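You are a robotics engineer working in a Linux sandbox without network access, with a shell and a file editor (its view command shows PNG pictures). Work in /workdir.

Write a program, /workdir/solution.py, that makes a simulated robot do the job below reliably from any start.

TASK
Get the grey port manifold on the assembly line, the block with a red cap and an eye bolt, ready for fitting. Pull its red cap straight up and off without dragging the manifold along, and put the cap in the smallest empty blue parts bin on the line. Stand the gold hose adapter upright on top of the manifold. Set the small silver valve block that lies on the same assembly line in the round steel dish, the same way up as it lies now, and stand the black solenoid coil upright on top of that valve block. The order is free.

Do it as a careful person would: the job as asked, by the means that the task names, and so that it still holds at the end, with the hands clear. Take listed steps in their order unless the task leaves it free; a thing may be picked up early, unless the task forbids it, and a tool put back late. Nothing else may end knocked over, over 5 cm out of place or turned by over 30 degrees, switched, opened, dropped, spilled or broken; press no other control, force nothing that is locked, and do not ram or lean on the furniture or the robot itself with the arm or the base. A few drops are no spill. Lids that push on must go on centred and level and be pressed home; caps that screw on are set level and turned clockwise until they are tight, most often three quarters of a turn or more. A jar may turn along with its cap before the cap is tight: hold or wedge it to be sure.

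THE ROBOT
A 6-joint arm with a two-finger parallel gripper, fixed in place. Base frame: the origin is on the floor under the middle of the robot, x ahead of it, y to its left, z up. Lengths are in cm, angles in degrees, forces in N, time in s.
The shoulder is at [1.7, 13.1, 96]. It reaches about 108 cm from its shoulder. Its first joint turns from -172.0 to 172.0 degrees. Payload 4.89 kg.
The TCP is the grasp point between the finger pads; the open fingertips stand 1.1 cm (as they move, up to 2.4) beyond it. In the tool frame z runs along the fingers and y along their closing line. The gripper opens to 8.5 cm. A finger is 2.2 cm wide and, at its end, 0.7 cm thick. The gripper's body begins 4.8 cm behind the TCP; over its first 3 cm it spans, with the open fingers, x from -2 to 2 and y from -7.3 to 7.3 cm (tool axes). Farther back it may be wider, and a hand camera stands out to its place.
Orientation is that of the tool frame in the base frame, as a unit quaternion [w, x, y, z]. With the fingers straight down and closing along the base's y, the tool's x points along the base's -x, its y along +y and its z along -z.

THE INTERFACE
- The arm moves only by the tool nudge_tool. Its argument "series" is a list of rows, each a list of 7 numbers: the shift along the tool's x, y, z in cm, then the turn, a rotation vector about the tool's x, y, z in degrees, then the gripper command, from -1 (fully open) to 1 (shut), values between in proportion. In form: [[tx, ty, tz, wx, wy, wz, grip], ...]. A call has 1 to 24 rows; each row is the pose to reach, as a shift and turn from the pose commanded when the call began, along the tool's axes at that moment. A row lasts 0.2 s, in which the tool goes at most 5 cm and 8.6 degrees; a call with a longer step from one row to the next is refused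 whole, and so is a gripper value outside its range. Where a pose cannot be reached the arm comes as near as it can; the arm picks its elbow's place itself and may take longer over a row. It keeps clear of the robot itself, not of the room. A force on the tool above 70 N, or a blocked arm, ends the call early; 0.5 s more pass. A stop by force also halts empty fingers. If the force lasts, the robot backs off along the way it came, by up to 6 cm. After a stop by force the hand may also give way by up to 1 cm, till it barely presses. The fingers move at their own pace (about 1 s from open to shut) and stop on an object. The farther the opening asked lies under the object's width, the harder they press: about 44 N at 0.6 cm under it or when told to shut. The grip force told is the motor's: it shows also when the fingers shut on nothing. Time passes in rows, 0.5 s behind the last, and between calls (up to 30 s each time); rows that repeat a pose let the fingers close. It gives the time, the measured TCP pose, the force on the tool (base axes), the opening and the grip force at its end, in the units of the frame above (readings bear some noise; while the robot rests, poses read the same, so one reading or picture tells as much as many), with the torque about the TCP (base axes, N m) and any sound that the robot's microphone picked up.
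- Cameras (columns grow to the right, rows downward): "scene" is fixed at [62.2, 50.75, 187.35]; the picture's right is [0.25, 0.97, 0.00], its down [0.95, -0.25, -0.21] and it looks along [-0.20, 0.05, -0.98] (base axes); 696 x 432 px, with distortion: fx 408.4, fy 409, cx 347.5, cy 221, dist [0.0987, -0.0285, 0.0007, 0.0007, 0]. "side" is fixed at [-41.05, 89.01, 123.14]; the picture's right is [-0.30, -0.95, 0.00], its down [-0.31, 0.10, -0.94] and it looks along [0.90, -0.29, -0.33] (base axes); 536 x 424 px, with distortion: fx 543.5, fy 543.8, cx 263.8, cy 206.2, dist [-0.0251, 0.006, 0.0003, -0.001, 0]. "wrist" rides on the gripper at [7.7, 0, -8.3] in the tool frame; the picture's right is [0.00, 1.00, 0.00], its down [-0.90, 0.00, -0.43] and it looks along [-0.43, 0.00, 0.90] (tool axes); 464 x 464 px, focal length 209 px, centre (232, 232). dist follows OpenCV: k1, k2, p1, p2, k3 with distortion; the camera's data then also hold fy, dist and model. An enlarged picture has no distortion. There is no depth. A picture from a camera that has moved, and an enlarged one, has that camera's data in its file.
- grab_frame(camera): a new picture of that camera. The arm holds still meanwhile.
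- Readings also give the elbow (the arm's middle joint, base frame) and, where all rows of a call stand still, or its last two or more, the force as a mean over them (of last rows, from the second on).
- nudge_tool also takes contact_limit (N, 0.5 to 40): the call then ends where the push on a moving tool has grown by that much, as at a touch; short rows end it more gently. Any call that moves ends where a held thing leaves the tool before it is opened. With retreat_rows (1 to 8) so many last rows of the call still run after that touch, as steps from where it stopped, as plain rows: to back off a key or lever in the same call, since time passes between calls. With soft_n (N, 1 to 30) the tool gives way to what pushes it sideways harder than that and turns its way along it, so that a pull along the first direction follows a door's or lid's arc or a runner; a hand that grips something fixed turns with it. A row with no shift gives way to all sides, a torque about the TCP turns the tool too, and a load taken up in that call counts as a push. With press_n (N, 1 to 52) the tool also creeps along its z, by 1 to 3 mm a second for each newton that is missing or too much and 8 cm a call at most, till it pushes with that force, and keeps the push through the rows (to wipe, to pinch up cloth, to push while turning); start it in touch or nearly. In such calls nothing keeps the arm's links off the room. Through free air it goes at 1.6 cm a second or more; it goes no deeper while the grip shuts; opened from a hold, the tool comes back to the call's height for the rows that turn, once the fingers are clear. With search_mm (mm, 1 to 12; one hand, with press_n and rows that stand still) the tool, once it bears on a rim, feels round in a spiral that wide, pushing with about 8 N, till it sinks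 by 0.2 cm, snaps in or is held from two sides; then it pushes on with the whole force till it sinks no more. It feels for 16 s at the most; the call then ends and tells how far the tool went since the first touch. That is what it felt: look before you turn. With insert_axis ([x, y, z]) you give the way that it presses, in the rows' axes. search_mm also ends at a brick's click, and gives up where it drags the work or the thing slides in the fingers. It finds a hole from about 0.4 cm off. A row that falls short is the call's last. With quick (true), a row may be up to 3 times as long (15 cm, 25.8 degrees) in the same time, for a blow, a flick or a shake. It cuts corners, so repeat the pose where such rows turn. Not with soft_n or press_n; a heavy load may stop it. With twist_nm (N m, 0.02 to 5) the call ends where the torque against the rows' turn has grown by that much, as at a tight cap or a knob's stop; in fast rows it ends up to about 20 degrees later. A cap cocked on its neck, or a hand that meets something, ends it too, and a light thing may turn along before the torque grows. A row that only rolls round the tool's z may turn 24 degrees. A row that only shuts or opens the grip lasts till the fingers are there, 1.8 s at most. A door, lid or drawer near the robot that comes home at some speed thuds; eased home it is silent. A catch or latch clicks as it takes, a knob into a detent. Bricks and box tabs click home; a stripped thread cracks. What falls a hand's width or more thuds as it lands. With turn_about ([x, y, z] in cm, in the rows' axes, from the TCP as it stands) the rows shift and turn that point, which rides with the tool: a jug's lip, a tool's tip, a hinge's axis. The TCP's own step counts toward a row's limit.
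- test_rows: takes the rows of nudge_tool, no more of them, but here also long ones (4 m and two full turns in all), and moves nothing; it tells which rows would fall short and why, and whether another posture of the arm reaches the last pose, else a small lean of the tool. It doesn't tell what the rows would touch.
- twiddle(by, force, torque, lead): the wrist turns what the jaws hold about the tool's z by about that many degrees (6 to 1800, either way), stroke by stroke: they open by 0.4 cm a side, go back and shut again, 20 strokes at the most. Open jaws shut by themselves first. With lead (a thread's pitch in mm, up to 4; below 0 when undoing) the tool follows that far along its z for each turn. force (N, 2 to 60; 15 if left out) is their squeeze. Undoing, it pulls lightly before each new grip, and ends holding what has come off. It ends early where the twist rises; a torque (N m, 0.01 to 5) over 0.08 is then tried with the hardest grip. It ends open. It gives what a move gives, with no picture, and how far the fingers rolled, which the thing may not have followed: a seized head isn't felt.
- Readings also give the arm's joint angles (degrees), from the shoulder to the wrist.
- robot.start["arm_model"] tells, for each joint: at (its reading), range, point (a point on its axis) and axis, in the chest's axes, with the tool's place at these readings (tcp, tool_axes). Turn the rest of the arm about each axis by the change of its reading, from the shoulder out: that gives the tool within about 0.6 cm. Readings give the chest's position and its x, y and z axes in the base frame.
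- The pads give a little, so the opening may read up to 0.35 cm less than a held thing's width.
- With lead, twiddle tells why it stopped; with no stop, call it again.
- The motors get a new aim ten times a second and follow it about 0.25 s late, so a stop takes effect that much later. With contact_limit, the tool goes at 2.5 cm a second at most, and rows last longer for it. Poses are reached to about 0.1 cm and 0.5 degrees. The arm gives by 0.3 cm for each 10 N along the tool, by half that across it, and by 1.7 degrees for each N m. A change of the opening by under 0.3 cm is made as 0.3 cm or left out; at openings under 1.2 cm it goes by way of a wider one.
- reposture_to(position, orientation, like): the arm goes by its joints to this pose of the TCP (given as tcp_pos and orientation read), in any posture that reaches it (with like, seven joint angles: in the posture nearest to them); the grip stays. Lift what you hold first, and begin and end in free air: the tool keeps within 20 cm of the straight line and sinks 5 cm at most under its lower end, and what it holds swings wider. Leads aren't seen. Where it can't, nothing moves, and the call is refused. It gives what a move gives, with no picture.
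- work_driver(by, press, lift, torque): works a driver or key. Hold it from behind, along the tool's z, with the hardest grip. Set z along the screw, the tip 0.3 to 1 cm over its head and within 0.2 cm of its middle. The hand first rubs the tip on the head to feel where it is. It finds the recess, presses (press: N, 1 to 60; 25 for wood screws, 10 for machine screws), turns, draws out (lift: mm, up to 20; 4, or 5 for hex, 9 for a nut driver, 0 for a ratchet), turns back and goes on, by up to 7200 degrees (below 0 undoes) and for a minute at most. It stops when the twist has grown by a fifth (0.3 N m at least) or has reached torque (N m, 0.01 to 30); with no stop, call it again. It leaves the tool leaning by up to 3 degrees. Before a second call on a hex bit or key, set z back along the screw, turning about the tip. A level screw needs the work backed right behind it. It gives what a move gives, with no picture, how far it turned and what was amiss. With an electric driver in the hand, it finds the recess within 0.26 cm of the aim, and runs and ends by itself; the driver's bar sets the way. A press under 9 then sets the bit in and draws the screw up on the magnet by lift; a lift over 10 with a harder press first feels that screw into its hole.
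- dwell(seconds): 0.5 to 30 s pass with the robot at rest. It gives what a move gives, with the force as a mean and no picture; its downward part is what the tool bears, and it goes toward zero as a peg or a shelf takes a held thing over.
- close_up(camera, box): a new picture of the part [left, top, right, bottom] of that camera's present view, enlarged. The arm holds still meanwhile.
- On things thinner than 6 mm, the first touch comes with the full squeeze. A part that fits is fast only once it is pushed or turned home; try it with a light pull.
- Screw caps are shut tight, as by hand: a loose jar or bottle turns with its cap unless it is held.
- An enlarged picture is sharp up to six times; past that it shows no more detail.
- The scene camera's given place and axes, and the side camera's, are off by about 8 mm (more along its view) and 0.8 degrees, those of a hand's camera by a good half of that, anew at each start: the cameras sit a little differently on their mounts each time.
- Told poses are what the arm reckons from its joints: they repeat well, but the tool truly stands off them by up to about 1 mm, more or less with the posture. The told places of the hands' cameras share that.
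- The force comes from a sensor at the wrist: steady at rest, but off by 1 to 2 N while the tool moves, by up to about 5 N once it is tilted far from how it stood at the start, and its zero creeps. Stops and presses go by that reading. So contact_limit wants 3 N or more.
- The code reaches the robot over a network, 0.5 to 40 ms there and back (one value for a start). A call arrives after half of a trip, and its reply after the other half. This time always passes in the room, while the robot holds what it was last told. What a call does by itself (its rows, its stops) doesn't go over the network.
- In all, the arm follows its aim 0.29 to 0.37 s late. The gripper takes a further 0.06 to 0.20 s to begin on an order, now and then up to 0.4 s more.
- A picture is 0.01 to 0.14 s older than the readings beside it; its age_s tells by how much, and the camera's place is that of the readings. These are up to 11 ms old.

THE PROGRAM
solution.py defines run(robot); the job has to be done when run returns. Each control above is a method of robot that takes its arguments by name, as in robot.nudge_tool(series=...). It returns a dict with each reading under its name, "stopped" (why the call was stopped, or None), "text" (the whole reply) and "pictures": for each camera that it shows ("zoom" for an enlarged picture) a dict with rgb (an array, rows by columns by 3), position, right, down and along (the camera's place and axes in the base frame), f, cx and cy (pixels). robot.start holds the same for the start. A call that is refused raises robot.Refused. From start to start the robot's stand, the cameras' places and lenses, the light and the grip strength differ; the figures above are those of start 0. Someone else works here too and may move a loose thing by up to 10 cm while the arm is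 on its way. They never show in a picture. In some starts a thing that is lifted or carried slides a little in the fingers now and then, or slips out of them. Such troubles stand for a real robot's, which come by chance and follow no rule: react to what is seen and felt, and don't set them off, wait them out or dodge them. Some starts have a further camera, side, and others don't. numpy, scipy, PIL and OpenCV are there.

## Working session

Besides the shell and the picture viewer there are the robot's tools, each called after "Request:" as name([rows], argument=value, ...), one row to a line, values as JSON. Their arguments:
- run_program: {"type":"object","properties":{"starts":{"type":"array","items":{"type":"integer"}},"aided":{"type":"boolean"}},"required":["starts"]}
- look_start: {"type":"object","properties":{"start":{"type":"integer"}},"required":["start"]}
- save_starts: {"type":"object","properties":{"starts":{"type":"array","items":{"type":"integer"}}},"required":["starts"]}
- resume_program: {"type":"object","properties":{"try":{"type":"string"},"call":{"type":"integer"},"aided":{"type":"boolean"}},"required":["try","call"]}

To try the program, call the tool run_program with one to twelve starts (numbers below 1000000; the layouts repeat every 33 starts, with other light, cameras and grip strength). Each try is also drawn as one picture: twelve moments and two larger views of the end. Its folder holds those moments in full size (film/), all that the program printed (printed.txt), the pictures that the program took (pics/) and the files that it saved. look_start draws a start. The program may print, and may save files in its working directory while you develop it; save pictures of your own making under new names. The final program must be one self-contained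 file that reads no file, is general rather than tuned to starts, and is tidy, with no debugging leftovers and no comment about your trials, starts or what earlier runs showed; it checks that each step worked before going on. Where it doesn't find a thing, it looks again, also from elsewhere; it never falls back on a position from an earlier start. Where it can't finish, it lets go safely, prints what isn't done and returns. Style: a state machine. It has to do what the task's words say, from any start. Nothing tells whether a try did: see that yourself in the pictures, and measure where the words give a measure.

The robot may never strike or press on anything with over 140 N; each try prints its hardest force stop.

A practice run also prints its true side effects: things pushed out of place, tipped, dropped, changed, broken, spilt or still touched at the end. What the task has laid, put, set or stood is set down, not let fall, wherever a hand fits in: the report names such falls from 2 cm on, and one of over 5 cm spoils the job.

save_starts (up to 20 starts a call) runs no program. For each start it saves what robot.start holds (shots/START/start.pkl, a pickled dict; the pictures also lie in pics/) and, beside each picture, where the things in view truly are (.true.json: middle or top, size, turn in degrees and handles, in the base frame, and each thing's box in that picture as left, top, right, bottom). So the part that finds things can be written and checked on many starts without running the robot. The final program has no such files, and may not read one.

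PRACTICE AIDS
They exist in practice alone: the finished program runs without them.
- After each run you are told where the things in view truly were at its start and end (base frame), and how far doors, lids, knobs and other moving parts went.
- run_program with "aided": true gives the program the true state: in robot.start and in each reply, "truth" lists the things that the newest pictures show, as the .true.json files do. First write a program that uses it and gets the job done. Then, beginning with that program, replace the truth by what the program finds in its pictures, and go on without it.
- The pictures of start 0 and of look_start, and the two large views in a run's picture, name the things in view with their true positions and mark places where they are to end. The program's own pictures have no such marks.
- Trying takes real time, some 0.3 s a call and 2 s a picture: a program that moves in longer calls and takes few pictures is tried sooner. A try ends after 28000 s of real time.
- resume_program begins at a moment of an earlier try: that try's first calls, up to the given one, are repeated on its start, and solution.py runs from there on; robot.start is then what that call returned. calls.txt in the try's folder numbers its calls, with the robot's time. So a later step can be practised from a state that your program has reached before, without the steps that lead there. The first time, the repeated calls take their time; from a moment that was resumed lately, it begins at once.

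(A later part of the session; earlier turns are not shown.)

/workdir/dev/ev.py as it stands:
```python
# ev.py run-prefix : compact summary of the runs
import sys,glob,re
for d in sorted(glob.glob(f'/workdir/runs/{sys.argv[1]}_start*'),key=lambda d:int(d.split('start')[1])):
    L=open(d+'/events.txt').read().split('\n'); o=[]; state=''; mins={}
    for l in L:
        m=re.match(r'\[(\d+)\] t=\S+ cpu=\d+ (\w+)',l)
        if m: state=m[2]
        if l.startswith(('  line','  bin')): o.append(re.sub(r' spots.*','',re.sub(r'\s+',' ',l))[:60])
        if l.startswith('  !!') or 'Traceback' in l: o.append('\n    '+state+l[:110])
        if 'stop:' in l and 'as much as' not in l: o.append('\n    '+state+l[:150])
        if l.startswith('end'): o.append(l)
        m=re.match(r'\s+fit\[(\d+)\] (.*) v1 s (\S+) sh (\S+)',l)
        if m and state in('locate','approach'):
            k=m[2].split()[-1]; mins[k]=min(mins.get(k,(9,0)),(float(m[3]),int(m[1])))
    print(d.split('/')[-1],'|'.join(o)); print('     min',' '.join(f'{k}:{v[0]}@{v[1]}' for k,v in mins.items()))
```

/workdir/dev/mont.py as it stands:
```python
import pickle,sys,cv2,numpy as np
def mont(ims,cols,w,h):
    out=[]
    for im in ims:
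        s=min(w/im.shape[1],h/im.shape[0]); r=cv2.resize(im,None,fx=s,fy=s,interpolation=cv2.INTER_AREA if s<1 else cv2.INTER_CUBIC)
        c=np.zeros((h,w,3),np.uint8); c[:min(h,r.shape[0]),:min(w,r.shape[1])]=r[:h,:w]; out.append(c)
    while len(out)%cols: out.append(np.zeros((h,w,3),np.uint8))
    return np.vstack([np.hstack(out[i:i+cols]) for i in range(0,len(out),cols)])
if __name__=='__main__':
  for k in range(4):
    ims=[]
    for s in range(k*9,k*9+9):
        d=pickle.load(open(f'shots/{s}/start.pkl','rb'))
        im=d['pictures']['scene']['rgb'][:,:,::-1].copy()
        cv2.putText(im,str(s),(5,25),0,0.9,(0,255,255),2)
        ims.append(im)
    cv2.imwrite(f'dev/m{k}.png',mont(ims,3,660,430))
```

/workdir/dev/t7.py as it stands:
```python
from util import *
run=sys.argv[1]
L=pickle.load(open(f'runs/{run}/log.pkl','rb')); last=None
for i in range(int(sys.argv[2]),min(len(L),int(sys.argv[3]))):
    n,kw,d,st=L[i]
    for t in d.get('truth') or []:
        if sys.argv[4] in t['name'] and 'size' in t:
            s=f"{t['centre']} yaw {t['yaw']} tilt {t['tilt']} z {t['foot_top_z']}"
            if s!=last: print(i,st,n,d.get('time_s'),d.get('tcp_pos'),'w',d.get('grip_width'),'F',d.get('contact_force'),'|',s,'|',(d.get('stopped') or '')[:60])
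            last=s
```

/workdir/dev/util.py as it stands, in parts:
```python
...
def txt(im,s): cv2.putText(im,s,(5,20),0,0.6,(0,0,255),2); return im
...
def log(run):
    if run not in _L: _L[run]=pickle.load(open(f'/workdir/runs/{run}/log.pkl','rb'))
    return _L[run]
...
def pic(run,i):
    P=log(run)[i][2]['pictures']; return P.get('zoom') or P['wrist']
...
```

Request:
run_program(starts=[17,18,19,20,21,22,23,24,25,26,27,28], aided=true)

```text
start 17: the program ran to its end; ended at 253 s after 293 calls; force stops 0; side effects: none; picture: runs/018_start17/film.png
truly, at the start (base frame, cm): port manifold middle [62.0, 20.0, 80.8], turned 0.0 degrees; port cap middle [65.0, 20.0, 84.7], turned 0.0 degrees; parts bin middle [76.5, 40.5, 81.0], turned 0.0 degrees; hose adapter middle [56.0, 5.0, 79.9], turned 0.0 degrees; valve block middle [79.3, -21.4, 80.5], turned 20.0 degrees; steel parts dish middle [56.0, -23.0, 80.1], turned 0.0 degrees; new solenoid coil middle [58.0, -6.6, 80.6], turned 0.0 degrees; lifting eye bolt middle [58.7, 20.0, 85.6], turned 0.0 degrees
truly, at the end (base frame, cm): port manifold middle [62.0, 20.0, 80.8], turned 0.0 degrees; port cap middle [76.3, 40.5, 79.4], turned -15.0 degrees; parts bin middle [76.5, 40.5, 81.0], turned 0.0 degrees; hose adapter middle [64.3, 19.9, 85.5], turned 0.0 degrees; valve block middle [55.9, -23.1, 81.9], turned 16.0 degrees; steel parts dish middle [56.0, -23.0, 80.1], turned 0.0 degrees; new solenoid coil middle [55.9, -23.7, 87.0], turned 15.0 degrees; ring spanner middle [71.8, -17.5, 78.5], turned 70.0 degrees
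truly, parts that move: assembly line stop button slides from 0 (shut) to 10 (open) mm: 0 at the start, 0 to 0 on the way, 0 at the end
All done.

start 18: the program ran to its end; ended at 243 s after 287 calls; force stops 0; side effects: none; picture: runs/018_start18/film.png
truly, at the start (base frame, cm): port manifold middle [33.2, 61.5, 80.8], turned 45.0 degrees; port cap middle [35.4, 63.6, 84.7], turned 45.0 degrees; parts bin middle [29.0, 86.2, 81.0], turned 45.0 degrees; hose adapter middle [39.6, 46.7, 79.9], turned 45.0 degrees; valve block middle [74.7, 44.5, 80.5], turned 65.0 degrees; steel parts dish middle [59.4, 26.9, 80.1], turned 45.0 degrees; new solenoid coil middle [49.2, 39.9, 80.6], turned 45.0 degrees; lifting eye bolt middle [30.9, 59.2, 85.6], turned 45.0 degrees; assembly line stop button middle [25.1, 33.6, 76.5], slid to 0.0 (shut 0.0, open 1.0)
truly, at the end (base frame, cm): port manifold middle [33.2, 61.5, 80.8], turned 45.0 degrees; port cap middle [28.2, 85.4, 79.4], turned 15.0 degrees; parts bin middle [29.0, 86.3, 81.0], turned 45.0 degrees; hose adapter middle [35.0, 63.1, 85.5], turned 45.0 degrees; valve block middle [59.5, 26.8, 81.9], turned 60.0 degrees; steel parts dish middle [59.4, 26.9, 80.1], turned 45.0 degrees; new solenoid coil middle [59.9, 26.4, 87.0], turned 60.0 degrees; ring spanner middle [66.7, 41.9, 78.5], turned 115.0 degrees
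truly, parts that move: assembly line stop button slides from 0 (shut) to 10 (open) mm: 0 at the start, 0 to 0 on the way, 0 at the end
All done.

start 19: the program ran to its end; ended at 246 s after 294 calls; force stops 0; side effects: none; picture: runs/018_start19/film.png
truly, at the start (base frame, cm): port manifold middle [62.0, 10.0, 80.8], turned 0.0 degrees; port cap middle [65.0, 10.0, 84.7], turned 0.0 degrees; parts bin middle [76.5, 30.5, 81.0], turned 0.0 degrees; hose adapter middle [56.0, -5.0, 79.9], turned 0.0 degrees; valve block middle [79.3, -31.4, 80.5], turned 20.0 degrees; steel parts dish middle [56.0, -33.0, 80.1], turned 0.0 degrees; new solenoid coil middle [58.0, -16.6, 80.6], turned 0.0 degrees; lifting eye bolt middle [58.7, 10.0, 85.6], turned 0.0 degrees; assembly line stop button middle [36.5, -4.0, 76.5], slid to 0.0 (shut 0.0, open 1.0)
truly, at the end (base frame, cm): port manifold middle [62.0, 10.0, 80.8], turned 0.0 degrees; port cap middle [76.5, 30.5, 79.4], turned -15.0 degrees; parts bin middle [76.5, 30.5, 81.0], turned 0.0 degrees; hose adapter middle [64.5, 10.0, 85.5], turned -1.0 degrees; valve block middle [56.0, -33.1, 81.9], turned 15.0 degrees; steel parts dish middle [56.0, -33.0, 80.1], turned 0.0 degrees; new solenoid coil middle [56.1, -33.7, 87.0], turned 15.0 degrees; ring spanner middle [71.8, -27.5, 78.5], turned 70.0 degrees; ball bearing middle [77.3, -13.4, 78.9], turned 0.0 degrees
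truly, parts that move: assembly line stop button slides from 0 (shut) to 10 (open) mm: 0 at the start, 0 to 0 on the way, 0 at the end
All done.

start 20: the program ran to its end; ended at 283 s after 327 calls; force stops 0; side effects: none; picture: runs/018_start20/film.png
truly, at the start (base frame, cm): port manifold middle [62.0, 20.0, 80.8], turned 0.0 degrees; port cap middle [65.0, 20.0, 84.7], turned 0.0 degrees; parts bin middle [76.5, 40.5, 81.0], turned 0.0 degrees; hose adapter middle [56.0, 5.0, 79.9], turned 0.0 degrees; valve block middle [79.3, -21.4, 80.5], turned 20.0 degrees; steel parts dish middle [56.0, -23.0, 80.1], turned 0.0 degrees; new solenoid coil middle [58.0, -6.6, 80.6], turned 0.0 degrees; ring spanner middle [71.8, -17.5, 78.5], turned 70.0 degrees; assembly line stop button middle [36.5, 6.0, 76.5], slid to 0.0 (shut 0.0, open 1.0)
truly, at the end (base frame, cm): port manifold middle [62.0, 20.0, 80.8], turned 0.0 degrees; port cap middle [75.3, 40.6, 79.4], turned 29.0 degrees; parts bin middle [76.5, 40.5, 81.0], turned 0.0 degrees; hose adapter middle [63.9, 20.2, 85.5], turned 75.0 degrees; valve block middle [55.8, -22.9, 81.9], turned 15.0 degrees; steel parts dish middle [56.0, -23.0, 80.1], turned 0.0 degrees; new solenoid coil middle [55.9, -23.5, 87.0], turned 15.0 degrees; ring spanner middle [71.8, -17.5, 78.5], turned 70.0 degrees
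truly, parts that move: assembly line stop button slides from 0 (shut) to 10 (open) mm: 0 at the start, 0 to 0 on the way, 0 at the end
Setback in APPROACH: the hose adapter is no longer where it was.
All done.

start 21: the program ran to its end; ended at 280 s after 329 calls; force stops 0; side effects: none; picture: runs/018_start21/film.png
truly, at the start (base frame, cm): port manifold middle [62.0, 10.0, 80.8], turned 0.0 degrees; port cap middle [65.0, 10.0, 84.7], turned 0.0 degrees; parts bin middle [76.5, 30.5, 81.0], turned 0.0 degrees; hose adapter middle [56.0, -5.0, 79.9], turned 0.0 degrees; valve block middle [79.3, -31.4, 80.5], turned 20.0 degrees; steel parts dish middle [56.0, -33.0, 80.1], turned 0.0 degrees; new solenoid coil middle [58.0, -16.6, 80.6], turned 0.0 degrees; lifting eye bolt middle [58.7, 10.0, 85.6], turned 0.0 degrees; assembly line stop button middle [36.5, -4.0, 76.5], slid to 0.0 (shut 0.0, open 1.0)
truly, at the end (base frame, cm): port manifold middle [62.0, 10.0, 80.8], turned 0.0 degrees; port cap middle [75.2, 30.4, 79.4], turned 29.0 degrees; parts bin middle [76.5, 30.5, 81.0], turned 0.0 degrees; hose adapter middle [64.2, 10.1, 85.5], turned -14.0 degrees; valve block middle [55.8, -32.9, 81.9], turned 15.0 degrees; steel parts dish middle [56.0, -33.0, 80.1], turned 0.0 degrees; new solenoid coil middle [55.9, -33.4, 87.0], turned 15.0 degrees; ring spanner middle [71.8, -27.5, 78.5], turned 70.0 degrees; ball bearing middle [77.3, -13.4, 78.9], turned 0.0 degrees
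truly, parts that move: assembly line stop button slides from 0 (shut) to 10 (open) mm: 0 at the start, 0 to 0 on the way, 0 at the end
Setback in APPROACH: the hose adapter is no longer where it was.
All done.

start 22: the program ran to its end; ended at 251 s after 292 calls; force stops 0; side effects: none; picture: runs/018_start22/film.png
truly, at the start (base frame, cm): port manifold middle [62.0, 20.0, 80.8], turned 0.0 degrees; port cap middle [65.0, 20.0, 84.7], turned 0.0 degrees; parts bin middle [76.5, 40.5, 81.0], turned 0.0 degrees; hose adapter middle [56.0, 5.0, 79.9], turned 0.0 degrees; valve block middle [79.3, -21.4, 80.5], turned 20.0 degrees; steel parts dish middle [56.0, -23.0, 80.1], turned 0.0 degrees; new solenoid coil middle [58.0, -6.6, 80.6], turned 0.0 degrees; lifting eye bolt middle [58.7, 20.0, 85.6], turned 0.0 degrees; ball bearing middle [77.3, -3.4, 78.9], turned 0.0 degrees; ring spanner middle [71.8, -17.5, 78.5], turned 70.0 degrees; assembly line stop button middle [36.5, 6.0, 76.5], slid to 0.0 (shut 0.0, open 1.0); pump body middle [91.0, 12.1, 90.7], turned -93.0 degrees; pump body middle [91.8, -20.0, 90.7], turned -90.0 degrees
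truly, at the end (base frame, cm): port manifold middle [62.0, 20.0, 80.8], turned 0.0 degrees; port cap middle [76.5, 40.5, 79.4], turned -15.0 degrees; parts bin middle [76.5, 40.5, 81.0], turned 0.0 degrees; hose adapter middle [64.3, 20.1, 85.5], turned 0.0 degrees; valve block middle [55.9, -23.1, 81.9], turned 14.0 degrees; steel parts dish middle [56.0, -23.0, 80.1], turned 0.0 degrees; new solenoid coil middle [56.0, -23.7, 87.0], turned 14.0 degrees; ring spanner middle [71.8, -17.5, 78.5], turned 70.0 degrees
truly, parts that move: assembly line stop button slides from 0 (shut) to 10 (open) mm: 0 at the start, 0 to 0 on the way, 0 at the end
All done.

start 23: the program ran to its end; ended at 300 s after 325 calls; force stops 0; side effects: none; picture: runs/018_start23/film.png
truly, at the start (base frame, cm): port manifold middle [62.0, 10.0, 80.8], turned 0.0 degrees; port cap middle [65.0, 10.0, 84.7], turned 0.0 degrees; parts bin middle [76.5, 30.5, 81.0], turned 0.0 degrees; hose adapter middle [56.0, -5.0, 79.9], turned 0.0 degrees; valve block middle [79.3, -31.4, 80.5], turned 20.0 degrees; steel parts dish middle [56.0, -33.0, 80.1], turned 0.0 degrees; new solenoid coil middle [58.0, -16.6, 80.6], turned 0.0 degrees; ring spanner middle [71.8, -27.5, 78.5], turned 70.0 degrees; assembly line stop button middle [36.5, -4.0, 76.5], slid to 0.0 (shut 0.0, open 1.0)
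truly, at the end (base frame, cm): port manifold middle [62.0, 10.0, 80.8], turned 0.0 degrees; port cap middle [76.5, 30.6, 79.4], turned 30.0 degrees; parts bin middle [76.5, 30.5, 81.0], turned 0.0 degrees; hose adapter middle [64.4, 10.0, 85.5], turned 3.0 degrees; valve block middle [55.6, -32.9, 81.9], turned 15.0 degrees; steel parts dish middle [56.0, -33.0, 80.1], turned 0.0 degrees; new solenoid coil middle [55.7, -33.4, 87.0], turned 15.0 degrees; ring spanner middle [71.8, -27.5, 78.5], turned 70.0 degrees; ball bearing middle [77.3, -13.4, 78.9], turned 0.0 degrees
truly, parts that move: assembly line stop button slides from 0 (shut) to 10 (open) mm: 0 at the start, 0 to 0 on the way, 0 at the end
Setback in APPROACH: the hose adapter is no longer where it was.
All done.

start 24: the program ran to its end; ended at 285 s after 313 calls; force stops 0; side effects: none; picture: runs/018_start24/film.png
truly, at the start (base frame, cm): port manifold middle [62.0, 20.0, 80.8], turned 0.0 degrees; port cap middle [65.0, 20.0, 84.7], turned 0.0 degrees; parts bin middle [76.5, 40.5, 81.0], turned 0.0 degrees; hose adapter middle [56.0, 5.0, 79.9], turned 0.0 degrees; valve block middle [79.3, -21.4, 80.5], turned 20.0 degrees; steel parts dish middle [56.0, -23.0, 80.1], turned 0.0 degrees; new solenoid coil middle [58.0, -6.6, 80.6], turned 0.0 degrees; lifting eye bolt middle [58.7, 20.0, 85.6], turned 0.0 degrees; ball bearing middle [77.3, -3.4, 78.9], turned 0.0 degrees; assembly line stop button middle [36.5, 6.0, 76.5], slid to 0.0 (shut 0.0, open 1.0); ring spanner middle [71.8, -17.5, 78.5], turned 70.0 degrees
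truly, at the end (base frame, cm): port manifold middle [62.0, 20.0, 80.8], turned 0.0 degrees; port cap middle [76.4, 40.4, 79.4], turned 29.0 degrees; parts bin middle [76.5, 40.5, 81.0], turned 0.0 degrees; hose adapter middle [64.2, 20.1, 85.5], turned 0.0 degrees; valve block middle [55.8, -23.1, 81.9], turned 15.0 degrees; steel parts dish middle [56.0, -23.0, 80.1], turned 0.0 degrees; new solenoid coil middle [56.0, -23.7, 87.0], turned 15.0 degrees; ring spanner middle [71.8, -17.5, 78.5], turned 70.0 degrees; ball bearing middle [77.3, -3.4, 78.9], turned 0.0 degrees
truly, parts that move: assembly line stop button slides from 0 (shut) to 10 (open) mm: 0 at the start, 0 to 0 on the way, 0 at the end
Setback in CARRY: it slipped out of the fingers.
All done.

start 25: the program ran to its end; ended at 250 s after 291 calls; force stops 0; side effects: none; picture: runs/018_start25/film.png
truly, at the start (base frame, cm): port manifold middle [62.0, 10.0, 80.8], turned 0.0 degrees; port cap middle [65.0, 10.0, 84.7], turned 0.0 degrees; parts bin middle [76.5, 30.5, 81.0], turned 0.0 degrees; hose adapter middle [56.0, -5.0, 79.9], turned 0.0 degrees; valve block middle [79.3, -31.4, 80.5], turned 20.0 degrees; steel parts dish middle [56.0, -33.0, 80.1], turned 0.0 degrees; new solenoid coil middle [58.0, -16.6, 80.6], turned 0.0 degrees; lifting eye bolt middle [58.7, 10.0, 85.6], turned 0.0 degrees; assembly line stop button middle [36.5, -4.0, 76.5], slid to 0.0 (shut 0.0, open 1.0)
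truly, at the end (base frame, cm): port manifold middle [62.0, 10.0, 80.8], turned 0.0 degrees; port cap middle [76.4, 30.5, 79.4], turned -16.0 degrees; parts bin middle [76.5, 30.5, 81.0], turned 0.0 degrees; hose adapter middle [64.3, 9.9, 85.5], turned -6.0 degrees; valve block middle [56.1, -33.1, 81.9], turned 15.0 degrees; steel parts dish middle [56.0, -33.0, 80.1], turned 0.0 degrees; new solenoid coil middle [56.1, -33.7, 87.0], turned 14.0 degrees; ring spanner middle [69.5, -26.9, 78.5], turned 61.0 degrees
truly, parts that move: assembly line stop button slides from 0 (shut) to 10 (open) mm: 0 at the start, 0 to 0 on the way, 0 at the end
All done.

start 26: the program ran to its end; ended at 249 s after 290 calls; force stops 0; side effects: none; picture: runs/018_start26/film.png
truly, at the start (base frame, cm): port manifold middle [62.0, 20.0, 80.8], turned 0.0 degrees; port cap middle [65.0, 20.0, 84.7], turned 0.0 degrees; parts bin middle [76.5, 40.5, 81.0], turned 0.0 degrees; hose adapter middle [56.0, 5.0, 79.9], turned 0.0 degrees; valve block middle [79.3, -21.4, 80.5], turned 20.0 degrees; steel parts dish middle [56.0, -23.0, 80.1], turned 0.0 degrees; new solenoid coil middle [58.0, -6.6, 80.6], turned 0.0 degrees; lifting eye bolt middle [58.7, 20.0, 85.6], turned 0.0 degrees; assembly line stop button middle [36.5, 6.0, 76.5], slid to 0.0 (shut 0.0, open 1.0); ball bearing middle [77.3, -3.4, 78.9], turned 0.0 degrees; ring spanner middle [71.8, -17.5, 78.5], turned 70.0 degrees
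truly, at the end (base frame, cm): port manifold middle [62.0, 20.0, 80.8], turned 0.0 degrees; port cap middle [76.5, 40.4, 79.4], turned -16.0 degrees; parts bin middle [76.5, 40.5, 81.0], turned 0.0 degrees; hose adapter middle [64.1, 20.0, 85.5], turned 1.0 degrees; valve block middle [55.8, -23.0, 81.9], turned 15.0 degrees; steel parts dish middle [56.0, -23.0, 80.1], turned 0.0 degrees; new solenoid coil middle [55.9, -23.6, 87.0], turned 15.0 degrees; ring spanner middle [71.8, -17.5, 78.5], turned 70.0 degrees; ball bearing middle [77.3, -3.4, 78.9], turned 0.0 degrees
truly, parts that move: assembly line stop button slides from 0 (shut) to 10 (open) mm: 0 at the start, 0 to 0 on the way, 0 at the end
All done.

start 27: the program ran to its end; ended at 253 s after 290 calls; force stops 0; side effects: none; picture: runs/018_start27/film.png
truly, at the start (base frame, cm): port manifold middle [62.0, 10.0, 80.8], turned 0.0 degrees; port cap middle [65.0, 10.0, 84.7], turned 0.0 degrees; parts bin middle [76.5, 30.5, 81.0], turned 0.0 degrees; hose adapter middle [56.0, -5.0, 79.9], turned 0.0 degrees; valve block middle [79.3, -31.4, 80.5], turned 20.0 degrees; steel parts dish middle [56.0, -33.0, 80.1], turned 0.0 degrees; new solenoid coil middle [58.0, -16.6, 80.6], turned 0.0 degrees; lifting eye bolt middle [58.7, 10.0, 85.6], turned 0.0 degrees; ball bearing middle [77.3, -13.4, 78.9], turned 0.0 degrees; assembly line stop button middle [36.5, -4.0, 76.5], slid to 0.0 (shut 0.0, open 1.0); ring spanner middle [71.8, -27.5, 78.5], turned 70.0 degrees
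truly, at the end (base frame, cm): port manifold middle [62.0, 10.0, 80.8], turned 0.0 degrees; port cap middle [75.3, 30.4, 79.4], turned -29.0 degrees; parts bin middle [76.5, 30.5, 81.0], turned 0.0 degrees; hose adapter middle [64.3, 9.9, 85.5], turned 1.0 degrees; valve block middle [55.9, -33.2, 81.9], turned 15.0 degrees; steel parts dish middle [56.0, -33.0, 80.1], turned 0.0 degrees; new solenoid coil middle [56.0, -33.8, 87.0], turned 14.0 degrees; ring spanner middle [71.8, -27.5, 78.5], turned 70.0 degrees
truly, parts that move: assembly line stop button slides from 0 (shut) to 10 (open) mm: 0 at the start, 0 to 0 on the way, 0 at the end
All done.

start 28: the program ran to its end; ended at 246 s after 282 calls; force stops 0; side effects: none; picture: runs/018_start28/film.png
truly, at the start (base frame, cm): port manifold middle [62.0, 20.0, 80.8], turned 0.0 degrees; port cap middle [65.0, 20.0, 84.7], turned 0.0 degrees; parts bin middle [76.5, 40.5, 81.0], turned 0.0 degrees; hose adapter middle [56.0, 5.0, 79.9], turned 0.0 degrees; valve block middle [79.3, -21.4, 80.5], turned 20.0 degrees; steel parts dish middle [56.0, -23.0, 80.1], turned 0.0 degrees; new solenoid coil middle [58.0, -6.6, 80.6], turned 0.0 degrees; ring spanner middle [71.8, -17.5, 78.5], turned 70.0 degrees; ball bearing middle [77.3, -3.4, 78.9], turned 0.0 degrees; assembly line stop button middle [36.5, 6.0, 76.5], slid to 0.0 (shut 0.0, open 1.0)
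truly, at the end (base frame, cm): port manifold middle [62.0, 20.0, 80.8], turned 0.0 degrees; port cap middle [75.4, 40.4, 79.4], turned -30.0 degrees; parts bin middle [76.5, 40.5, 81.0], turned 0.0 degrees; hose adapter middle [64.3, 19.9, 85.5], turned 0.0 degrees; valve block middle [55.8, -23.0, 81.9], turned 15.0 degrees; steel parts dish middle [56.0, -23.0, 80.1], turned 0.0 degrees; new solenoid coil middle [56.0, -23.7, 87.0], turned 15.0 degrees; ring spanner middle [71.8, -17.5, 78.5], turned 70.0 degrees
truly, parts that move: assembly line stop button slides from 0 (shut) to 10 (open) mm: 0 at the start, 0 to 0 on the way, 0 at the end
All done.
```

```bash
cd /workdir && export PYTHONPATH=/workdir/dev:$PYTHONPATH && python3 dev/ev.py 018; python3 dev/t7.py 018_start25 0 400 'spanner' | cut -c1-170; python3 dev/t7.py 018_start25 0 400 'valve block' | cut -c1-190
```

```text
018_start17  line [51.03 19.59 77.06] facing 0.0 depth 31 bays 75| bin [16.82 12.22 5.81] [76.42 40.51 77.96] 90.2223020042166|end t=252.7 calls 293 pics 72 cpu 33
     min bin:1.0@105 cap:1.0@109 manifold:0.93@163 adapter:1.0@167 dish:1.0@200 block:0.91@272 coil:0.72@246
018_start18  line [25.67 53.62 77.43] facing 44.9 depth 32 bays 74| bin [16.77 12.3 5.76] [29.1 86.21 78. ] 134.7436037773865|end t=242.9 calls 287 pics 72 cpu 32
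     min bin:1.0@103 cap:0.92@132 manifold:0.93@159 adapter:0.97@173 dish:1.0@196 block:0.91@201 coil:0.79@240
018_start19  line [51.34 10.19 77.79] facing 0.3 depth 31 bays 74| bin [16.85 12.31 5.79] [76.69 30.54 78.01] 90.4629310023365|end t=246.3 calls 294 pics 69 cpu 30
     min bin:1.0@104 cap:0.95@140 manifold:0.93@167 adapter:1.0@171 dish:1.0@203 block:0.92@207 coil:0.7@274
018_start20  line [51.03 20.55 77.96] facing -0.2 depth 30 bays 70| bin [16.74 12.1 5.65] [76.51 40.78 77.66] 89.74213184266786|
    approach  !! Trouble('the hose adapter is no longer where it was')|end t=283.5 calls 327 pics 81 cpu 39
     min bin:0.97@107 cap:0.96@139 manifold:0.91@182 adapter:0.0@174 dish:1.0@235 block:0.68@247 coil:0.73@280
018_start21  line [51.45 10.38 77.77] facing 0.5 depth 31 bays 73| bin [12.31 16.86 5.69] [76.56 30.59 77.98] -0.1504588180385|
    approach  !! Trouble('the hose adapter is no longer where it was')|end t=280.1 calls 329 pics 76 cpu 35
     min bin:1.0@104 cap:0.91@166 manifold:0.93@170 adapter:0.0@182 dish:1.0@239 block:0.9@243 coil:0.73@282
018_start22  line [50.34 20.19 78.21] facing 0.3 depth 32 bays 85| bin [16.84 12.25 5.74] [76.71 40.64 78.03] 90.5107594783859|end t=250.6 calls 292 pics 71 cpu 33
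     min bin:1.0@103 cap:0.95@142 manifold:0.92@283 adapter:0.99@176 dish:1.0@202 block:0.93@207 coil:0.77@246
018_start23  line [51.48 10.25 77.72] facing -0.2 depth 32 bays 87| bin [16.77 12.18 5.68] [76.43 30.62 77.77] 89.7681175275354|
    approach  !! Trouble('the hose adapter is no longer where it was')|end t=299.7 calls 325 pics 81 cpu 34
     min bin:1.0@114 cap:0.95@142 manifold:0.93@167 adapter:0.0@179 dish:1.0@238 block:0.92@242 coil:0.71@280
018_start24  line [51.28 19.98 78.37] facing 0.3 depth 32 bays 76| bin [16.86 12.29 5.77] [76.52 40.46 77.98] 90.3248484035286|
    carry  [249] stop: stopped in row 5: the held thing left the tool; the commanded pose is  tcp [57.92, -7.42, 89.44] F [-0.4, 0.1, 0.1]|
    carry  !! Trouble('it slipped out of the fingers')|end t=285.2 calls 313 pics 76 cpu 38
     min bin:1.0@102 cap:0.89@130 manifold:0.94@184 adapter:1.0@157 dish:1.0@190 block:0.93@194 coil:0.76@234
018_start25  line [50.43 10.06 77.53] facing 0.4 depth 31 bays 71| bin [16.89 12.31 5.68] [76.61 30.53 77.91] 89.9166070023063|end t=250.5 calls 291 pics 69 cpu 31
     min bin:1.0@103 cap:0.97@137 manifold:0.92@160 adapter:0.99@164 dish:1.0@197 block:0.9@201 coil:0.79@243
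018_start26  line [51.13 20. 78.09] facing 0.4 depth 30 bays 64| bin [16.82 12.2 5.61] [76.76 40.31 77.72] 89.69556167211032|end t=248.8 calls 290 pics 70 cpu 34
     min bin:0.98@104 cap:0.95@136 manifold:0.95@158 adapter:0.99@162 dish:0.98@286 block:0.88@208 coil:0.78@244
018_start27  line [50.43 10.21 78.48] facing -0.1 depth 31 bays 91| bin [16.82 12.25 5.78] [76.46 30.46 77.86] 89.5154015008500|end t=252.8 calls 290 pics 68 cpu 30
     min bin:1.0@100 cap:0.91@133 manifold:0.9@157 adapter:0.98@172 dish:1.0@196 block:0.91@201 coil:0.78@242
018_start28  line [50.6 19.65 77.86] facing 0.2 depth 31 bays 72| bin [16.81 12.24 5.69] [76.52 40.4 77.95] 89.95103220587322|end t=246.2 calls 282 pics 72 cpu 34
     min bin:1.0@104 cap:0.95@134 manifold:0.94@157 adapter:0.97@171 dish:1.0@194 block:0.91@198 coil:0.67@263
23 calibrate nudge_tool 17.1 [60.58, 9.0, 99.74] w 8.51 F [0.1, -0.3, -0.3] | [71.8, -27.5, 78.5] yaw 70.0 tilt 0 z [78.0, 79.1] | 
220 carry nudge_tool 188.6 [55.68, -33.15, 88.82] w 5.01 F [2.3, 0.5, -11.7] | [69.5, -26.9, 78.5] yaw 61.0 tilt 0 z [78.0, 79.1] | 
0  start 0.0 [45.8, 23.78, 106.04] w 8.51 F [0.0, 0.0, 0.0] | [79.3, -31.4, 80.5] yaw 20.0 tilt 0 z [78.0, 83.0] | 
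212 grip nudge_tool 182.3 [79.37, -31.42, 82.55] w 5.01 F [2.3, 0.0, 0.1] | [79.3, -31.5, 80.5] yaw 20.0 tilt 0 z [78.0, 83.0] | 
213 lift nudge_tool 184.5 [79.37, -31.47, 84.34] w 5.01 F [2.0, 0.4, 1.8] | [79.4, -31.5, 80.5] yaw 19.0 tilt 0 z [78.0, 83.0] | 
220 carry nudge_tool 188.6 [55.68, -33.15, 88.82] w 5.01 F [2.3, 0.5, -11.7] | [56.3, -33.0, 84.7] yaw 15.0 tilt 5 z [81.9, 87.5] | 
221 carry nudge_tool 189.5 [55.66, -33.04, 88.99] w 5.01 F [2.6, 0.6, -12.4] | [56.3, -32.9, 84.8] yaw 14.0 tilt 5 z [82.0, 87.6] | 
224 set_down nudge_tool 190.5 [55.73, -33.17, 88.98] w 5.01 F [2.0, 0.5, -12.2] | [56.3, -33.1, 84.8] yaw 14.0 tilt 5 z [82.0, 87.7] | 
225 set_down nudge_tool 192.5 [55.66, -33.13, 86.34] w 5.01 F [2.3, 0.7, -12.4] | [56.1, -33.0, 82.2] yaw 15.0 tilt 1 z [79.7, 84.8] | stopped in row 7: the force on the tool changed by as m
226 set_down nudge_tool 193.6 [55.68, -33.17, 86.04] w 5.01 F [2.1, -0.5, -9.2] | [56.1, -33.1, 81.9] yaw 15.0 tilt 0 z [79.4, 84.4] | stopped in row 3: the force on the tool changed by as m
```

```bash
cd /workdir && export PYTHONPATH=/workdir/dev:$PYTHONPATH && for s in 20 21 23; do echo == $s; python3 dev/t7.py 018_start$s 0 400 'hose adapter' | cut -c1-170 | head -4; done; grep -n slipped -B5 runs/018_start24/events.txt | cut -c1-170; for n in 'port cap' 'hose adapter' 'valve block' 'new solenoid'; do python3 dev/t7.py 018_start24 0 400 "$n" | grep "left"; done; cat dev/jumps.py
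```

```text
== 20
0  start 0.0 [47.33, -17.15, 109.9] w 8.51 F [0.0, 0.0, 0.0] | [56.0, 5.0, 79.9] yaw 0.0 tilt 0 z [78.0, 81.8] | 
173 approach nudge_tool 140.4 [55.64, 5.27, 84.27] w 4.92 F [0.0, 0.2, 0.1] | [58.7, -1.2, 79.9] yaw 10.0 tilt 0 z [78.0, 81.8] | 
211 grip nudge_tool 182.9 [58.58, -0.84, 81.68] w 2.07 F [-2.9, 1.1, 9.2] | [58.7, -1.4, 79.9] yaw 11.0 tilt 0 z [78.0, 81.8] | 
212 lift nudge_tool 184.9 [58.66, -0.87, 83.03] w 2.07 F [-0.4, 0.6, -0.2] | [58.8, -1.4, 81.2] yaw 11.0 tilt 0 z [79.3, 83.1] | 
== 21
0  start 0.0 [49.9, 7.0, 110.21] w 8.51 F [0.0, 0.0, 0.0] | [56.0, -5.0, 79.9] yaw 0.0 tilt 0 z [78.0, 81.8] | 
181 approach nudge_tool 140.7 [55.7, -4.92, 84.58] w 4.93 F [0.6, 0.1, 1.1] | [63.7, -0.6, 79.9] yaw -6.0 tilt 0 z [78.0, 81.8] | 
218 grip nudge_tool 180.7 [63.44, -0.63, 81.8] w 2.05 F [0.9, -0.4, 1.0] | [63.7, -0.5, 80.0] yaw -6.0 tilt 2 z [78.0, 81.9] | 
219 lift nudge_tool 182.8 [63.44, -0.62, 83.46] w 2.05 F [0.9, -0.2, -0.5] | [63.7, -0.5, 81.6] yaw -6.0 tilt 2 z [79.6, 83.6] | 
== 23
0  start 0.0 [40.3, -35.42, 108.26] w 8.53 F [0.0, 0.0, 0.0] | [56.0, -5.0, 79.9] yaw 0.0 tilt 0 z [78.0, 81.8] | 
178 approach nudge_tool 155.1 [55.57, -4.92, 84.43] w 4.93 F [-0.5, 0.4, 0.0] | [53.8, -12.2, 79.9] yaw 4.0 tilt 0 z [78.0, 81.8] | 
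215 grip nudge_tool 196.7 [53.64, -12.13, 81.69] w 2.05 F [-2.1, 0.1, 5.6] | [54.0, -12.2, 79.9] yaw 6.0 tilt 0 z [78.0, 81.8] | 
216 lift nudge_tool 198.7 [53.59, -12.12, 83.22] w 2.05 F [-0.4, 0.7, -1.5] | [53.9, -12.2, 81.4] yaw 6.0 tilt 0 z [79.5, 83.3] | 
148-    fit[244] solenoid coil v1 s 0.90 sh 1.00 ev 57 at [58.1  -6.11 78.05] yaw 0 tilt 0 err [ 0.1  -0.11  0.05] dyaw 0 ttilt 0
149-[244] t=209.3 cpu=31 grip solenoid coil tcp [57.98 -6.7  80.96] ang [1. 5. 0.] w 8.51 F [-0.4 -0.2  0. ]
150-[245] t=211.5 cpu=31 lift solenoid coil tcp [57.98 -6.68 80.98] ang [1. 5. 0.] w 5.61 F [-1.   0.   0.6]
151-[246] t=213.6 cpu=31 carry solenoid coil tcp [57.96 -6.65 82.61] ang [1. 5. 0.] w 5.61 F [-0.1 -0.2 -3.7]
152-  [249] stop: stopped in row 5: the held thing left the tool; the commanded pose is  tcp [57.92, -7.42, 89.44] F [-0.4, 0.1, 0.1]
153:  !! Trouble('it slipped out of the fingers')
249 carry nudge_tool 215.1 [57.92, -7.42, 89.44] w 1.12 F [-0.4, 0.1, 0.1] | [58.0, -6.7, 80.6] yaw 1.0 tilt 0 z [78.0, 83.2] | stopped in row 5: the held thing left the tool; the commande
from util import *
import glob
for d in sorted(glob.glob(f'runs/{sys.argv[1]}_start*')):
    run=d.split('/')[1]; last={}; out=[]
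    try: L=log(run)
    except Exception as e: print(run,'nolog'); continue
    for i,e in enumerate(L):
        if len(e)<4: n,kw,r=e[:3]; st=''
        else: n,kw,r,st=e
        for t in r.get('truth') or []:
            if 'size' not in t: continue
            c=np.array(t['centre']); k=t['name']
            if k in last and 0.8<S.norm(c-last[k][0])<15 and abs(c[2]-last[k][0][2])<0.2 and t['foot_top_z'][0]<78.3:
                out.append(f"   {k} {last[k][1]}->{i} {st} {last[k][0]} -> {c} yaw {last[k][2]}->{t['yaw']}")
            last[k]=(c,i,t['yaw'])
    print(run); print('\n'.join(out[:8]))
```

```bash
cd /workdir && export PYTHONPATH=/workdir/dev:$PYTHONPATH && grep -h -A2 " set_down " runs/018_start*/events.txt | grep "fit\[\|rate\[" | paste - - 2>/dev/null | sed 's/  */ /g' | awk '{print}' | cut -c1-230 | sort -k2,3 | head -70
```

```text
 fit[175] hose adapter v1 s 1.00 sh 0.72 ev 59 at [64.53 19.94 86.87] yaw 60 tilt 1 err [ 0.37 -0.06 -0.23] dyaw 60 ttilt 0	 rate[175] set_down hose adapter s 0.99 sh 0.73 err [ 0.17 -0.01 -0.01] dyaw 60 ttilt 0
 fit[179] hose adapter v1 s 1.00 sh 0.73 ev 59 at [64.58 19.83 86.71] yaw 60 tilt 1 err [ 0.31 -0.07 -0.39] dyaw 60 ttilt 0	 rate[179] set_down hose adapter s 0.89 sh 0.73 err [ 0.1 -0.01 -0.05] dyaw 60 ttilt 0
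 fit[181] hose adapter v1 s 0.97 sh 0.71 ev 55 at [35.29 63.27 86.75] yaw 44 tilt 1 err [ 0.32 0.18 -0.35] dyaw -1 ttilt 0	 rate[181] set_down hose adapter s 0.83 sh 0.71 err [ 0.06 0.09 -0.05] dyaw -1 ttilt 0
 fit[181] hose adapter v1 s 0.99 sh 0.72 ev 58 at [64.54 9.99 86.58] yaw 60 tilt 2 err [ 0.21 -0.01 -0.32] dyaw 59 ttilt 0	 rate[181] set_down hose adapter s 0.99 sh 0.73 err [-0.04 -0.02 -0.01] dyaw 59 ttilt 0
 fit[181] hose adapter v1 s 1.00 sh 0.77 ev 63 at [64.56 19.74 86.4 ] yaw 60 tilt 1 err [ 0.39 -0.16 -0.5 ] dyaw 59 ttilt 0	 rate[181] set_down hose adapter s 0.72 sh 0.73 err [ 0.28 -0.07 -0.12] dyaw 59 ttilt 0
 fit[182] hose adapter v1 s 0.99 sh 0.73 ev 59 at [64.78 10.09 86.68] yaw 60 tilt 1 err [ 0.41 0.08 -0.42] dyaw 61 ttilt 0	 rate[182] set_down hose adapter s 0.96 sh 0.73 err [ 0.13 0.1 -0.03] dyaw 61 ttilt 0
 fit[185] hose adapter v1 s 0.99 sh 0.69 ev 56 at [64.6 19.91 86.8 ] yaw 60 tilt 1 err [ 0.24 -0.09 -0.3 ] dyaw 60 ttilt 0	 rate[185] set_down hose adapter s 0.84 sh 0.73 err [-0.05 -0.01 -0.05] dyaw 60 ttilt 0
 fit[187] hose adapter v1 s 1.00 sh 0.70 ev 56 at [64.83 20.13 86.91] yaw 0 tilt 1 err [ 0.47 0.04 -0.19] dyaw 0 ttilt 0	 rate[187] set_down hose adapter s 1.00 sh 0.72 err [0.25 0.01 0.01] dyaw 0 ttilt 0
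 fit[189] hose adapter v1 s 1.00 sh 0.72 ev 58 at [64.91 9.99 86.68] yaw 0 tilt 1 err [ 0.44 -0. -0.32] dyaw 1 ttilt 0	 rate[189] set_down hose adapter s 0.92 sh 0.72 err [0.19 0.05 0.06] dyaw 1 ttilt 0
 fit[220] hose adapter v1 s 0.98 sh 0.74 ev 66 at [64.82 20.3 84.79] yaw 135 tilt 4 err [ 0.45 0.06 -0.51] dyaw 59 ttilt 0	 rate[220] set_down hose adapter s 0.78 sh 0.66 err [-0.12 0.07 -0.02] dyaw 59 ttilt 0
 fit[223] hose adapter v1 s 1.00 sh 0.67 ev 61 at [64.63 10.01 84.86] yaw -0 tilt 2 err [ 0.29 -0. -0.44] dyaw -3 ttilt 0	 rate[223] set_down hose adapter s 0.90 sh 0.66 err [-0.12 0.11 0.04] dyaw -3 ttilt 0
 fit[224] hose adapter v1 s 0.99 sh 0.64 ev 57 at [64.58 10.24 85.26] yaw -15 tilt 8 err [ 0.35 0.04 -0.36] dyaw 1 ttilt 8	 rate[224] set_down hose adapter s 0.85 sh 0.64 err [-0.01 -0.05 0.03] dyaw 1 ttilt 8
 fit[138] red cap v1 s 0.92 sh 0.88 ev 45 at [76.57 40.4 86.07] yaw 30 tilt 1 err [ 0.19 -0.1 -0.03] dyaw 1 ttilt 0	 rate[138] set_down red cap s 0.97 sh 0.88 err [ 0.22 -0.03 -0.09] dyaw 1 ttilt 0
 fit[143] red cap v1 s 0.96 sh 0.95 ev 51 at [75.44 40.26 85.9 ] yaw -30 tilt 1 err [ 0.15 -0.04 -0.1 ] dyaw -0 ttilt 0	 rate[143] set_down red cap s 0.89 sh 0.92 err [0.05 0. 0.01] dyaw -0 ttilt 0
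 fit[143] red cap v1 s 0.99 sh 0.88 ev 52 at [75.27 30.49 86. ] yaw -31 tilt 1 err [ 0.08 -0.01 -0.1 ] dyaw -1 ttilt 1	 rate[143] set_down red cap s 0.99 sh 0.88 err [ 0.11 -0.03 -0.17] dyaw -1 ttilt 1
 fit[144] red cap v1 s 0.97 sh 0.90 ev 49 at [28.48 85.46 86.05] yaw 15 tilt 1 err [ 0.19 0.06 -0.15] dyaw -0 ttilt 0	 rate[144] set_down red cap s 0.88 sh 0.87 err [ 0. -0.04 0.05] dyaw -0 ttilt 0
 fit[144] red cap v1 s 0.98 sh 0.95 ev 55 at [76.74 40.18 85.9 ] yaw -15 tilt 0 err [ 0.45 -0.22 -0.3 ] dyaw 0 ttilt 0	 rate[144] set_down red cap s 0.88 sh 0.93 err [ 0.53 -0.11 -0.37] dyaw 0 ttilt 0
 fit[146] red cap v1 s 0.96 sh 0.93 ev 52 at [76.78 30.5 86.07] yaw -15 tilt 1 err [ 0.39 0.09 -0.13] dyaw 0 ttilt 0	 rate[146] set_down red cap s 0.94 sh 0.93 err [ 0.39 0.08 -0.15] dyaw 0 ttilt 0
 fit[148] red cap v1 s 1.00 sh 0.91 ev 54 at [75.44 40.9 85.79] yaw 30 tilt 1 err [ 0.17 0.2 -0.31] dyaw -0 ttilt 0	 rate[148] set_down red cap s 0.82 sh 0.88 err [ 0.09 0.11 -0.33] dyaw -0 ttilt 0
 fit[149] red cap v1 s 0.97 sh 0.93 ev 55 at [76.35 40.44 86.07] yaw -15 tilt 1 err [-0.04 -0.06 -0.03] dyaw -0 ttilt 0	 rate[149] set_down red cap s 0.88 sh 0.90 err [ 0.09 0.02 -0.06] dyaw -0 ttilt 0
 fit[150] red cap v1 s 0.97 sh 0.91 ev 51 at [76.58 30.71 85.85] yaw 30 tilt 0 err [ 0.18 0.1 -0.35] dyaw -0 ttilt 1	 rate[150] set_down red cap s 0.95 sh 0.88 err [ 0.09 0.07 -0.23] dyaw -0 ttilt 1
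 fit[150] red cap v1 s 0.98 sh 0.93 ev 53 at [76.7 40.66 86.17] yaw -14 tilt 1 err [ 0.31 0.06 -0.03] dyaw 1 ttilt 0	 rate[150] set_down red cap s 0.96 sh 0.93 err [ 0.34 0.02 -0.08] dyaw 1 ttilt 0
 fit[152] red cap v1 s 0.96 sh 0.94 ev 52 at [76.64 30.48 86.06] yaw -14 tilt 1 err [ 0.25 -0.02 -0.04] dyaw 1 ttilt 0	 rate[152] set_down red cap s 0.87 sh 0.93 err [ 0.29 0.06 -0.02] dyaw 1 ttilt 0
 fit[155] red cap v1 s 0.98 sh 0.93 ev 53 at [75.42 30.74 86.09] yaw 30 tilt 1 err [ 0.24 0.04 -0.11] dyaw 0 ttilt 0	 rate[155] set_down red cap s 0.82 sh 0.88 err [ 0.12 -0.07 0. ] dyaw 0 ttilt 0
 fit[253] solenoid coil v1 s 0.87 sh 0.93 ev 49 at [ 55.73 -23.16 86.33] yaw 15 tilt 2 err [ 0.06 -0.02 -0.07] dyaw 1 ttilt 0	 rate[253] set_down solenoid coil s 0.75 sh 0.93 err [-0.04 0.02 -0.04] dyaw 1 ttilt 0
 fit[257] solenoid coil v1 s 0.81 sh 0.79 ev 35 at [59.69 26.71 86.4 ] yaw 59 tilt 3 err [0.17 0.15 0. ] dyaw -1 ttilt 0	 rate[257] set_down solenoid coil s 0.58 sh 0.81 err [-0. 0.06 0.01] dyaw -1 ttilt 0
 fit[260] solenoid coil v1 s 0.87 sh 1.00 ev 53 at [ 55.84 -33.2 86.36] yaw 14 tilt 1 err [-0.05 0.04 -0.04] dyaw 0 ttilt 0	 rate[260] set_down solenoid coil s 0.84 sh 0.93 err [-0.08 -0.01 -0.11] dyaw 0 ttilt 0
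 fit[261] solenoid coil v1 s 0.82 sh 0.81 ev 37 at [ 56.05 -33.11 86.29] yaw 15 tilt 2 err [ 0.3 0.05 -0.11] dyaw 1 ttilt 0	 rate[261] set_down solenoid coil s 0.72 sh 0.78 err [0.29 0.06 0. ] dyaw 1 ttilt 0
 fit[261] solenoid coil v1 s 0.87 sh 0.93 ev 49 at [ 55.68 -23.35 86.23] yaw 15 tilt 3 err [ 0.25 -0.1 -0.17] dyaw 0 ttilt 1	 rate[261] set_down solenoid coil s 0.53 sh 0.93 err [ 0.25 0.04 -0.22] dyaw 0 ttilt 1
 fit[263] solenoid coil v1 s 0.80 sh 0.75 ev 32 at [ 55.64 -23.17 86.42] yaw 16 tilt 3 err [0.03 0. 0.02] dyaw 1 ttilt 0	 rate[263] set_down solenoid coil s 0.77 sh 0.76 err [0.03 0.03 0.02] dyaw 1 ttilt 0
 fit[263] solenoid coil v1 s 0.83 sh 0.80 ev 38 at [ 56.05 -23.12 86.34] yaw 15 tilt 2 err [0.31 0.01 0.03] dyaw 2 ttilt 1	 rate[263] set_down solenoid coil s 0.75 sh 0.80 err [0.23 0.03 0.05] dyaw 2 ttilt 1
 fit[264] solenoid coil v1 s 0.83 sh 0.77 ev 36 at [ 56.23 -33.21 86.37] yaw 16 tilt 1 err [ 0.34 0.04 -0.13] dyaw 1 ttilt 1	 rate[264] set_down solenoid coil s 0.62 sh 0.77 err [ 0.2 0.06 -0.03] dyaw 1 ttilt 1
 fit[282] solenoid coil v1 s 0.81 sh 0.93 ev 42 at [ 55.74 -23.28 86.35] yaw 15 tilt 2 err [ 0.08 -0.04 0.04] dyaw 1 ttilt 0	 rate[282] set_down solenoid coil s 0.67 sh 0.93 err [0.01 0.02 0.01] dyaw 0 ttilt 0
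 fit[297] solenoid coil v1 s 0.87 sh 0.94 ev 49 at [ 55.54 -32.87 86.09] yaw 15 tilt 2 err [ 0.1 0.08 -0.21] dyaw -0 ttilt 0	 rate[297] set_down solenoid coil s 0.86 sh 0.93 err [ 0.06 0.05 -0.19] dyaw -0 ttilt 0
 fit[298] solenoid coil v1 s 0.84 sh 0.90 ev 44 at [ 55.78 -22.52 86.11] yaw 15 tilt 2 err [ 0.12 0.21 -0.2 ] dyaw -0 ttilt 0	 rate[298] set_down solenoid coil s 0.60 sh 0.83 err [ 0.19 0.13 -0.23] dyaw -0 ttilt 0
 fit[299] solenoid coil v1 s 0.88 sh 1.00 ev 55 at [ 55.8 -32.82 86.28] yaw 15 tilt 2 err [ 0.14 0.12 -0.02] dyaw 0 ttilt 0	 rate[299] set_down solenoid coil s 0.76 sh 0.93 err [0.05 0.05 0.01] dyaw 0 ttilt 0
 fit[216] valve block v1 s 0.99 sh 1.00 ev 64 at [ 55.88 -23.13 84.55] yaw 15 tilt 2 err [ 0. -0.04 0.15] dyaw 1 ttilt 0	 rate[216] set_down valve block s 0.99 sh 1.00 err [ 0.15 0.04 -0.05] dyaw 1 ttilt 0
 fit[218] valve block v1 s 0.98 sh 0.99 ev 59 at [ 55.81 -23.14 84.48] yaw 15 tilt 2 err [ 0.03 -0.06 0.08] dyaw -0 ttilt 1	 rate[218] set_down valve block s 0.82 sh 1.00 err [ 0.11 -0. -0.14] dyaw -0 ttilt 1
 fit[221] valve block v1 s 1.00 sh 1.00 ev 65 at [59.46 26.84 84.36] yaw 60 tilt 1 err [ 0.13 0.03 -0.04] dyaw -0 ttilt 1	 rate[221] set_down valve block s 0.99 sh 1.00 err [ 0.03 0.02 -0. ] dyaw -0 ttilt 1
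 fit[223] valve block v1 s 0.00 sh 1.00 ev -62 at [ 56.3 -32.87 84.22] yaw 15 tilt 2 err [0.07 0.04 1.92] dyaw 1 ttilt 5	 rate[223] set_down valve block s 0.00 sh 1.00 err [-0.27 -0.03 2.02] dyaw 1 ttilt 5
 fit[224] valve block v1 s 0.99 sh 0.98 ev 59 at [ 55.86 -23.26 84.37] yaw 15 tilt 2 err [ 0.19 -0.09 0.07] dyaw 0 ttilt 0	 rate[224] set_down valve block s 0.77 sh 1.00 err [ 0.46 0.08 -0.2 ] dyaw 0 ttilt 0
 fit[224] valve block v1 s 0.99 sh 1.00 ev 64 at [ 55.82 -33.01 84.4 ] yaw 15 tilt 3 err [-0.01 0.06 0.09] dyaw -1 ttilt 2	 rate[224] set_down valve block s 0.82 sh 1.00 err [0.2 0.06 0.01] dyaw -1 ttilt 2
 fit[228] valve block v1 s 0.79 sh 0.91 ev 69 at [ 55.8 -23.06 84.5 ] yaw 15 tilt 2 err [-0.16 -0.08 0.1 ] dyaw -0 ttilt 1	 rate[228] set_down valve block s 0.90 sh 0.91 err [-0.12 -0.03 -0.11] dyaw -0 ttilt 1
 fit[228] valve block v1 s 0.82 sh 0.92 ev 79 at [ 56.12 -22.94 84.92] yaw 15 tilt 5 err [0.11 0. 0.41] dyaw 0 ttilt 0	 rate[228] set_down valve block s 0.83 sh 1.00 err [ 0.25 0.09 -0.06] dyaw 0 ttilt 0
 fit[229] valve block v1 s 0.99 sh 0.94 ev 122 at [ 56.07 -33.11 84.5 ] yaw 15 tilt 1 err [ 0.15 -0.02 0.1 ] dyaw 1 ttilt 1	 rate[229] set_down valve block s 0.95 sh 0.91 err [0.11 0.06 0.01] dyaw 1 ttilt 1
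 fit[262] valve block v1 s 0.98 sh 0.98 ev 61 at [ 55.71 -32.85 84.35] yaw 15 tilt 2 err [ 0.13 0.13 -0.05] dyaw -1 ttilt 0	 rate[262] set_down valve block s 0.86 sh 1.00 err [ 0.33 0.1 -0.31] dyaw -1 ttilt 0
 fit[262] valve block v1 s 0.98 sh 0.99 ev 59 at [ 55.58 -22.63 84.46] yaw 15 tilt 1 err [0.23 0.25 0.05] dyaw -0 ttilt 0	 rate[262] set_down valve block s 0.65 sh 1.00 err [ 0.71 0.24 -0.34] dyaw -0 ttilt 0
 fit[263] valve block v1 s 0.98 sh 0.99 ev 58 at [ 56. -32.89 84.48] yaw 15 tilt 2 err [0.13 0.09 0.18] dyaw 0 ttilt 0	 rate[263] set_down valve block s 0.95 sh 1.00 err [0.13 0.01 0.01] dyaw 0 ttilt 0
```

```bash
cd /workdir && export PYTHONPATH=/workdir/dev:$PYTHONPATH && python3 - <<'E'
from util import *
ims=[]
for r in ('018_start25','018_start20','018_start18'):
    L=log(r)
    idx=[i for i,e in enumerate(L) if e[3]=='set_down' and e[0]=='close_up']
    for i in idx: ims.append(txt(pic(r,i)['rgb'][:,:,::-1].copy(),f'{r} {i}'))
cv2.imwrite('dev/a.png',mont(ims,4,440,440))
E
```

```text
(no output)
```

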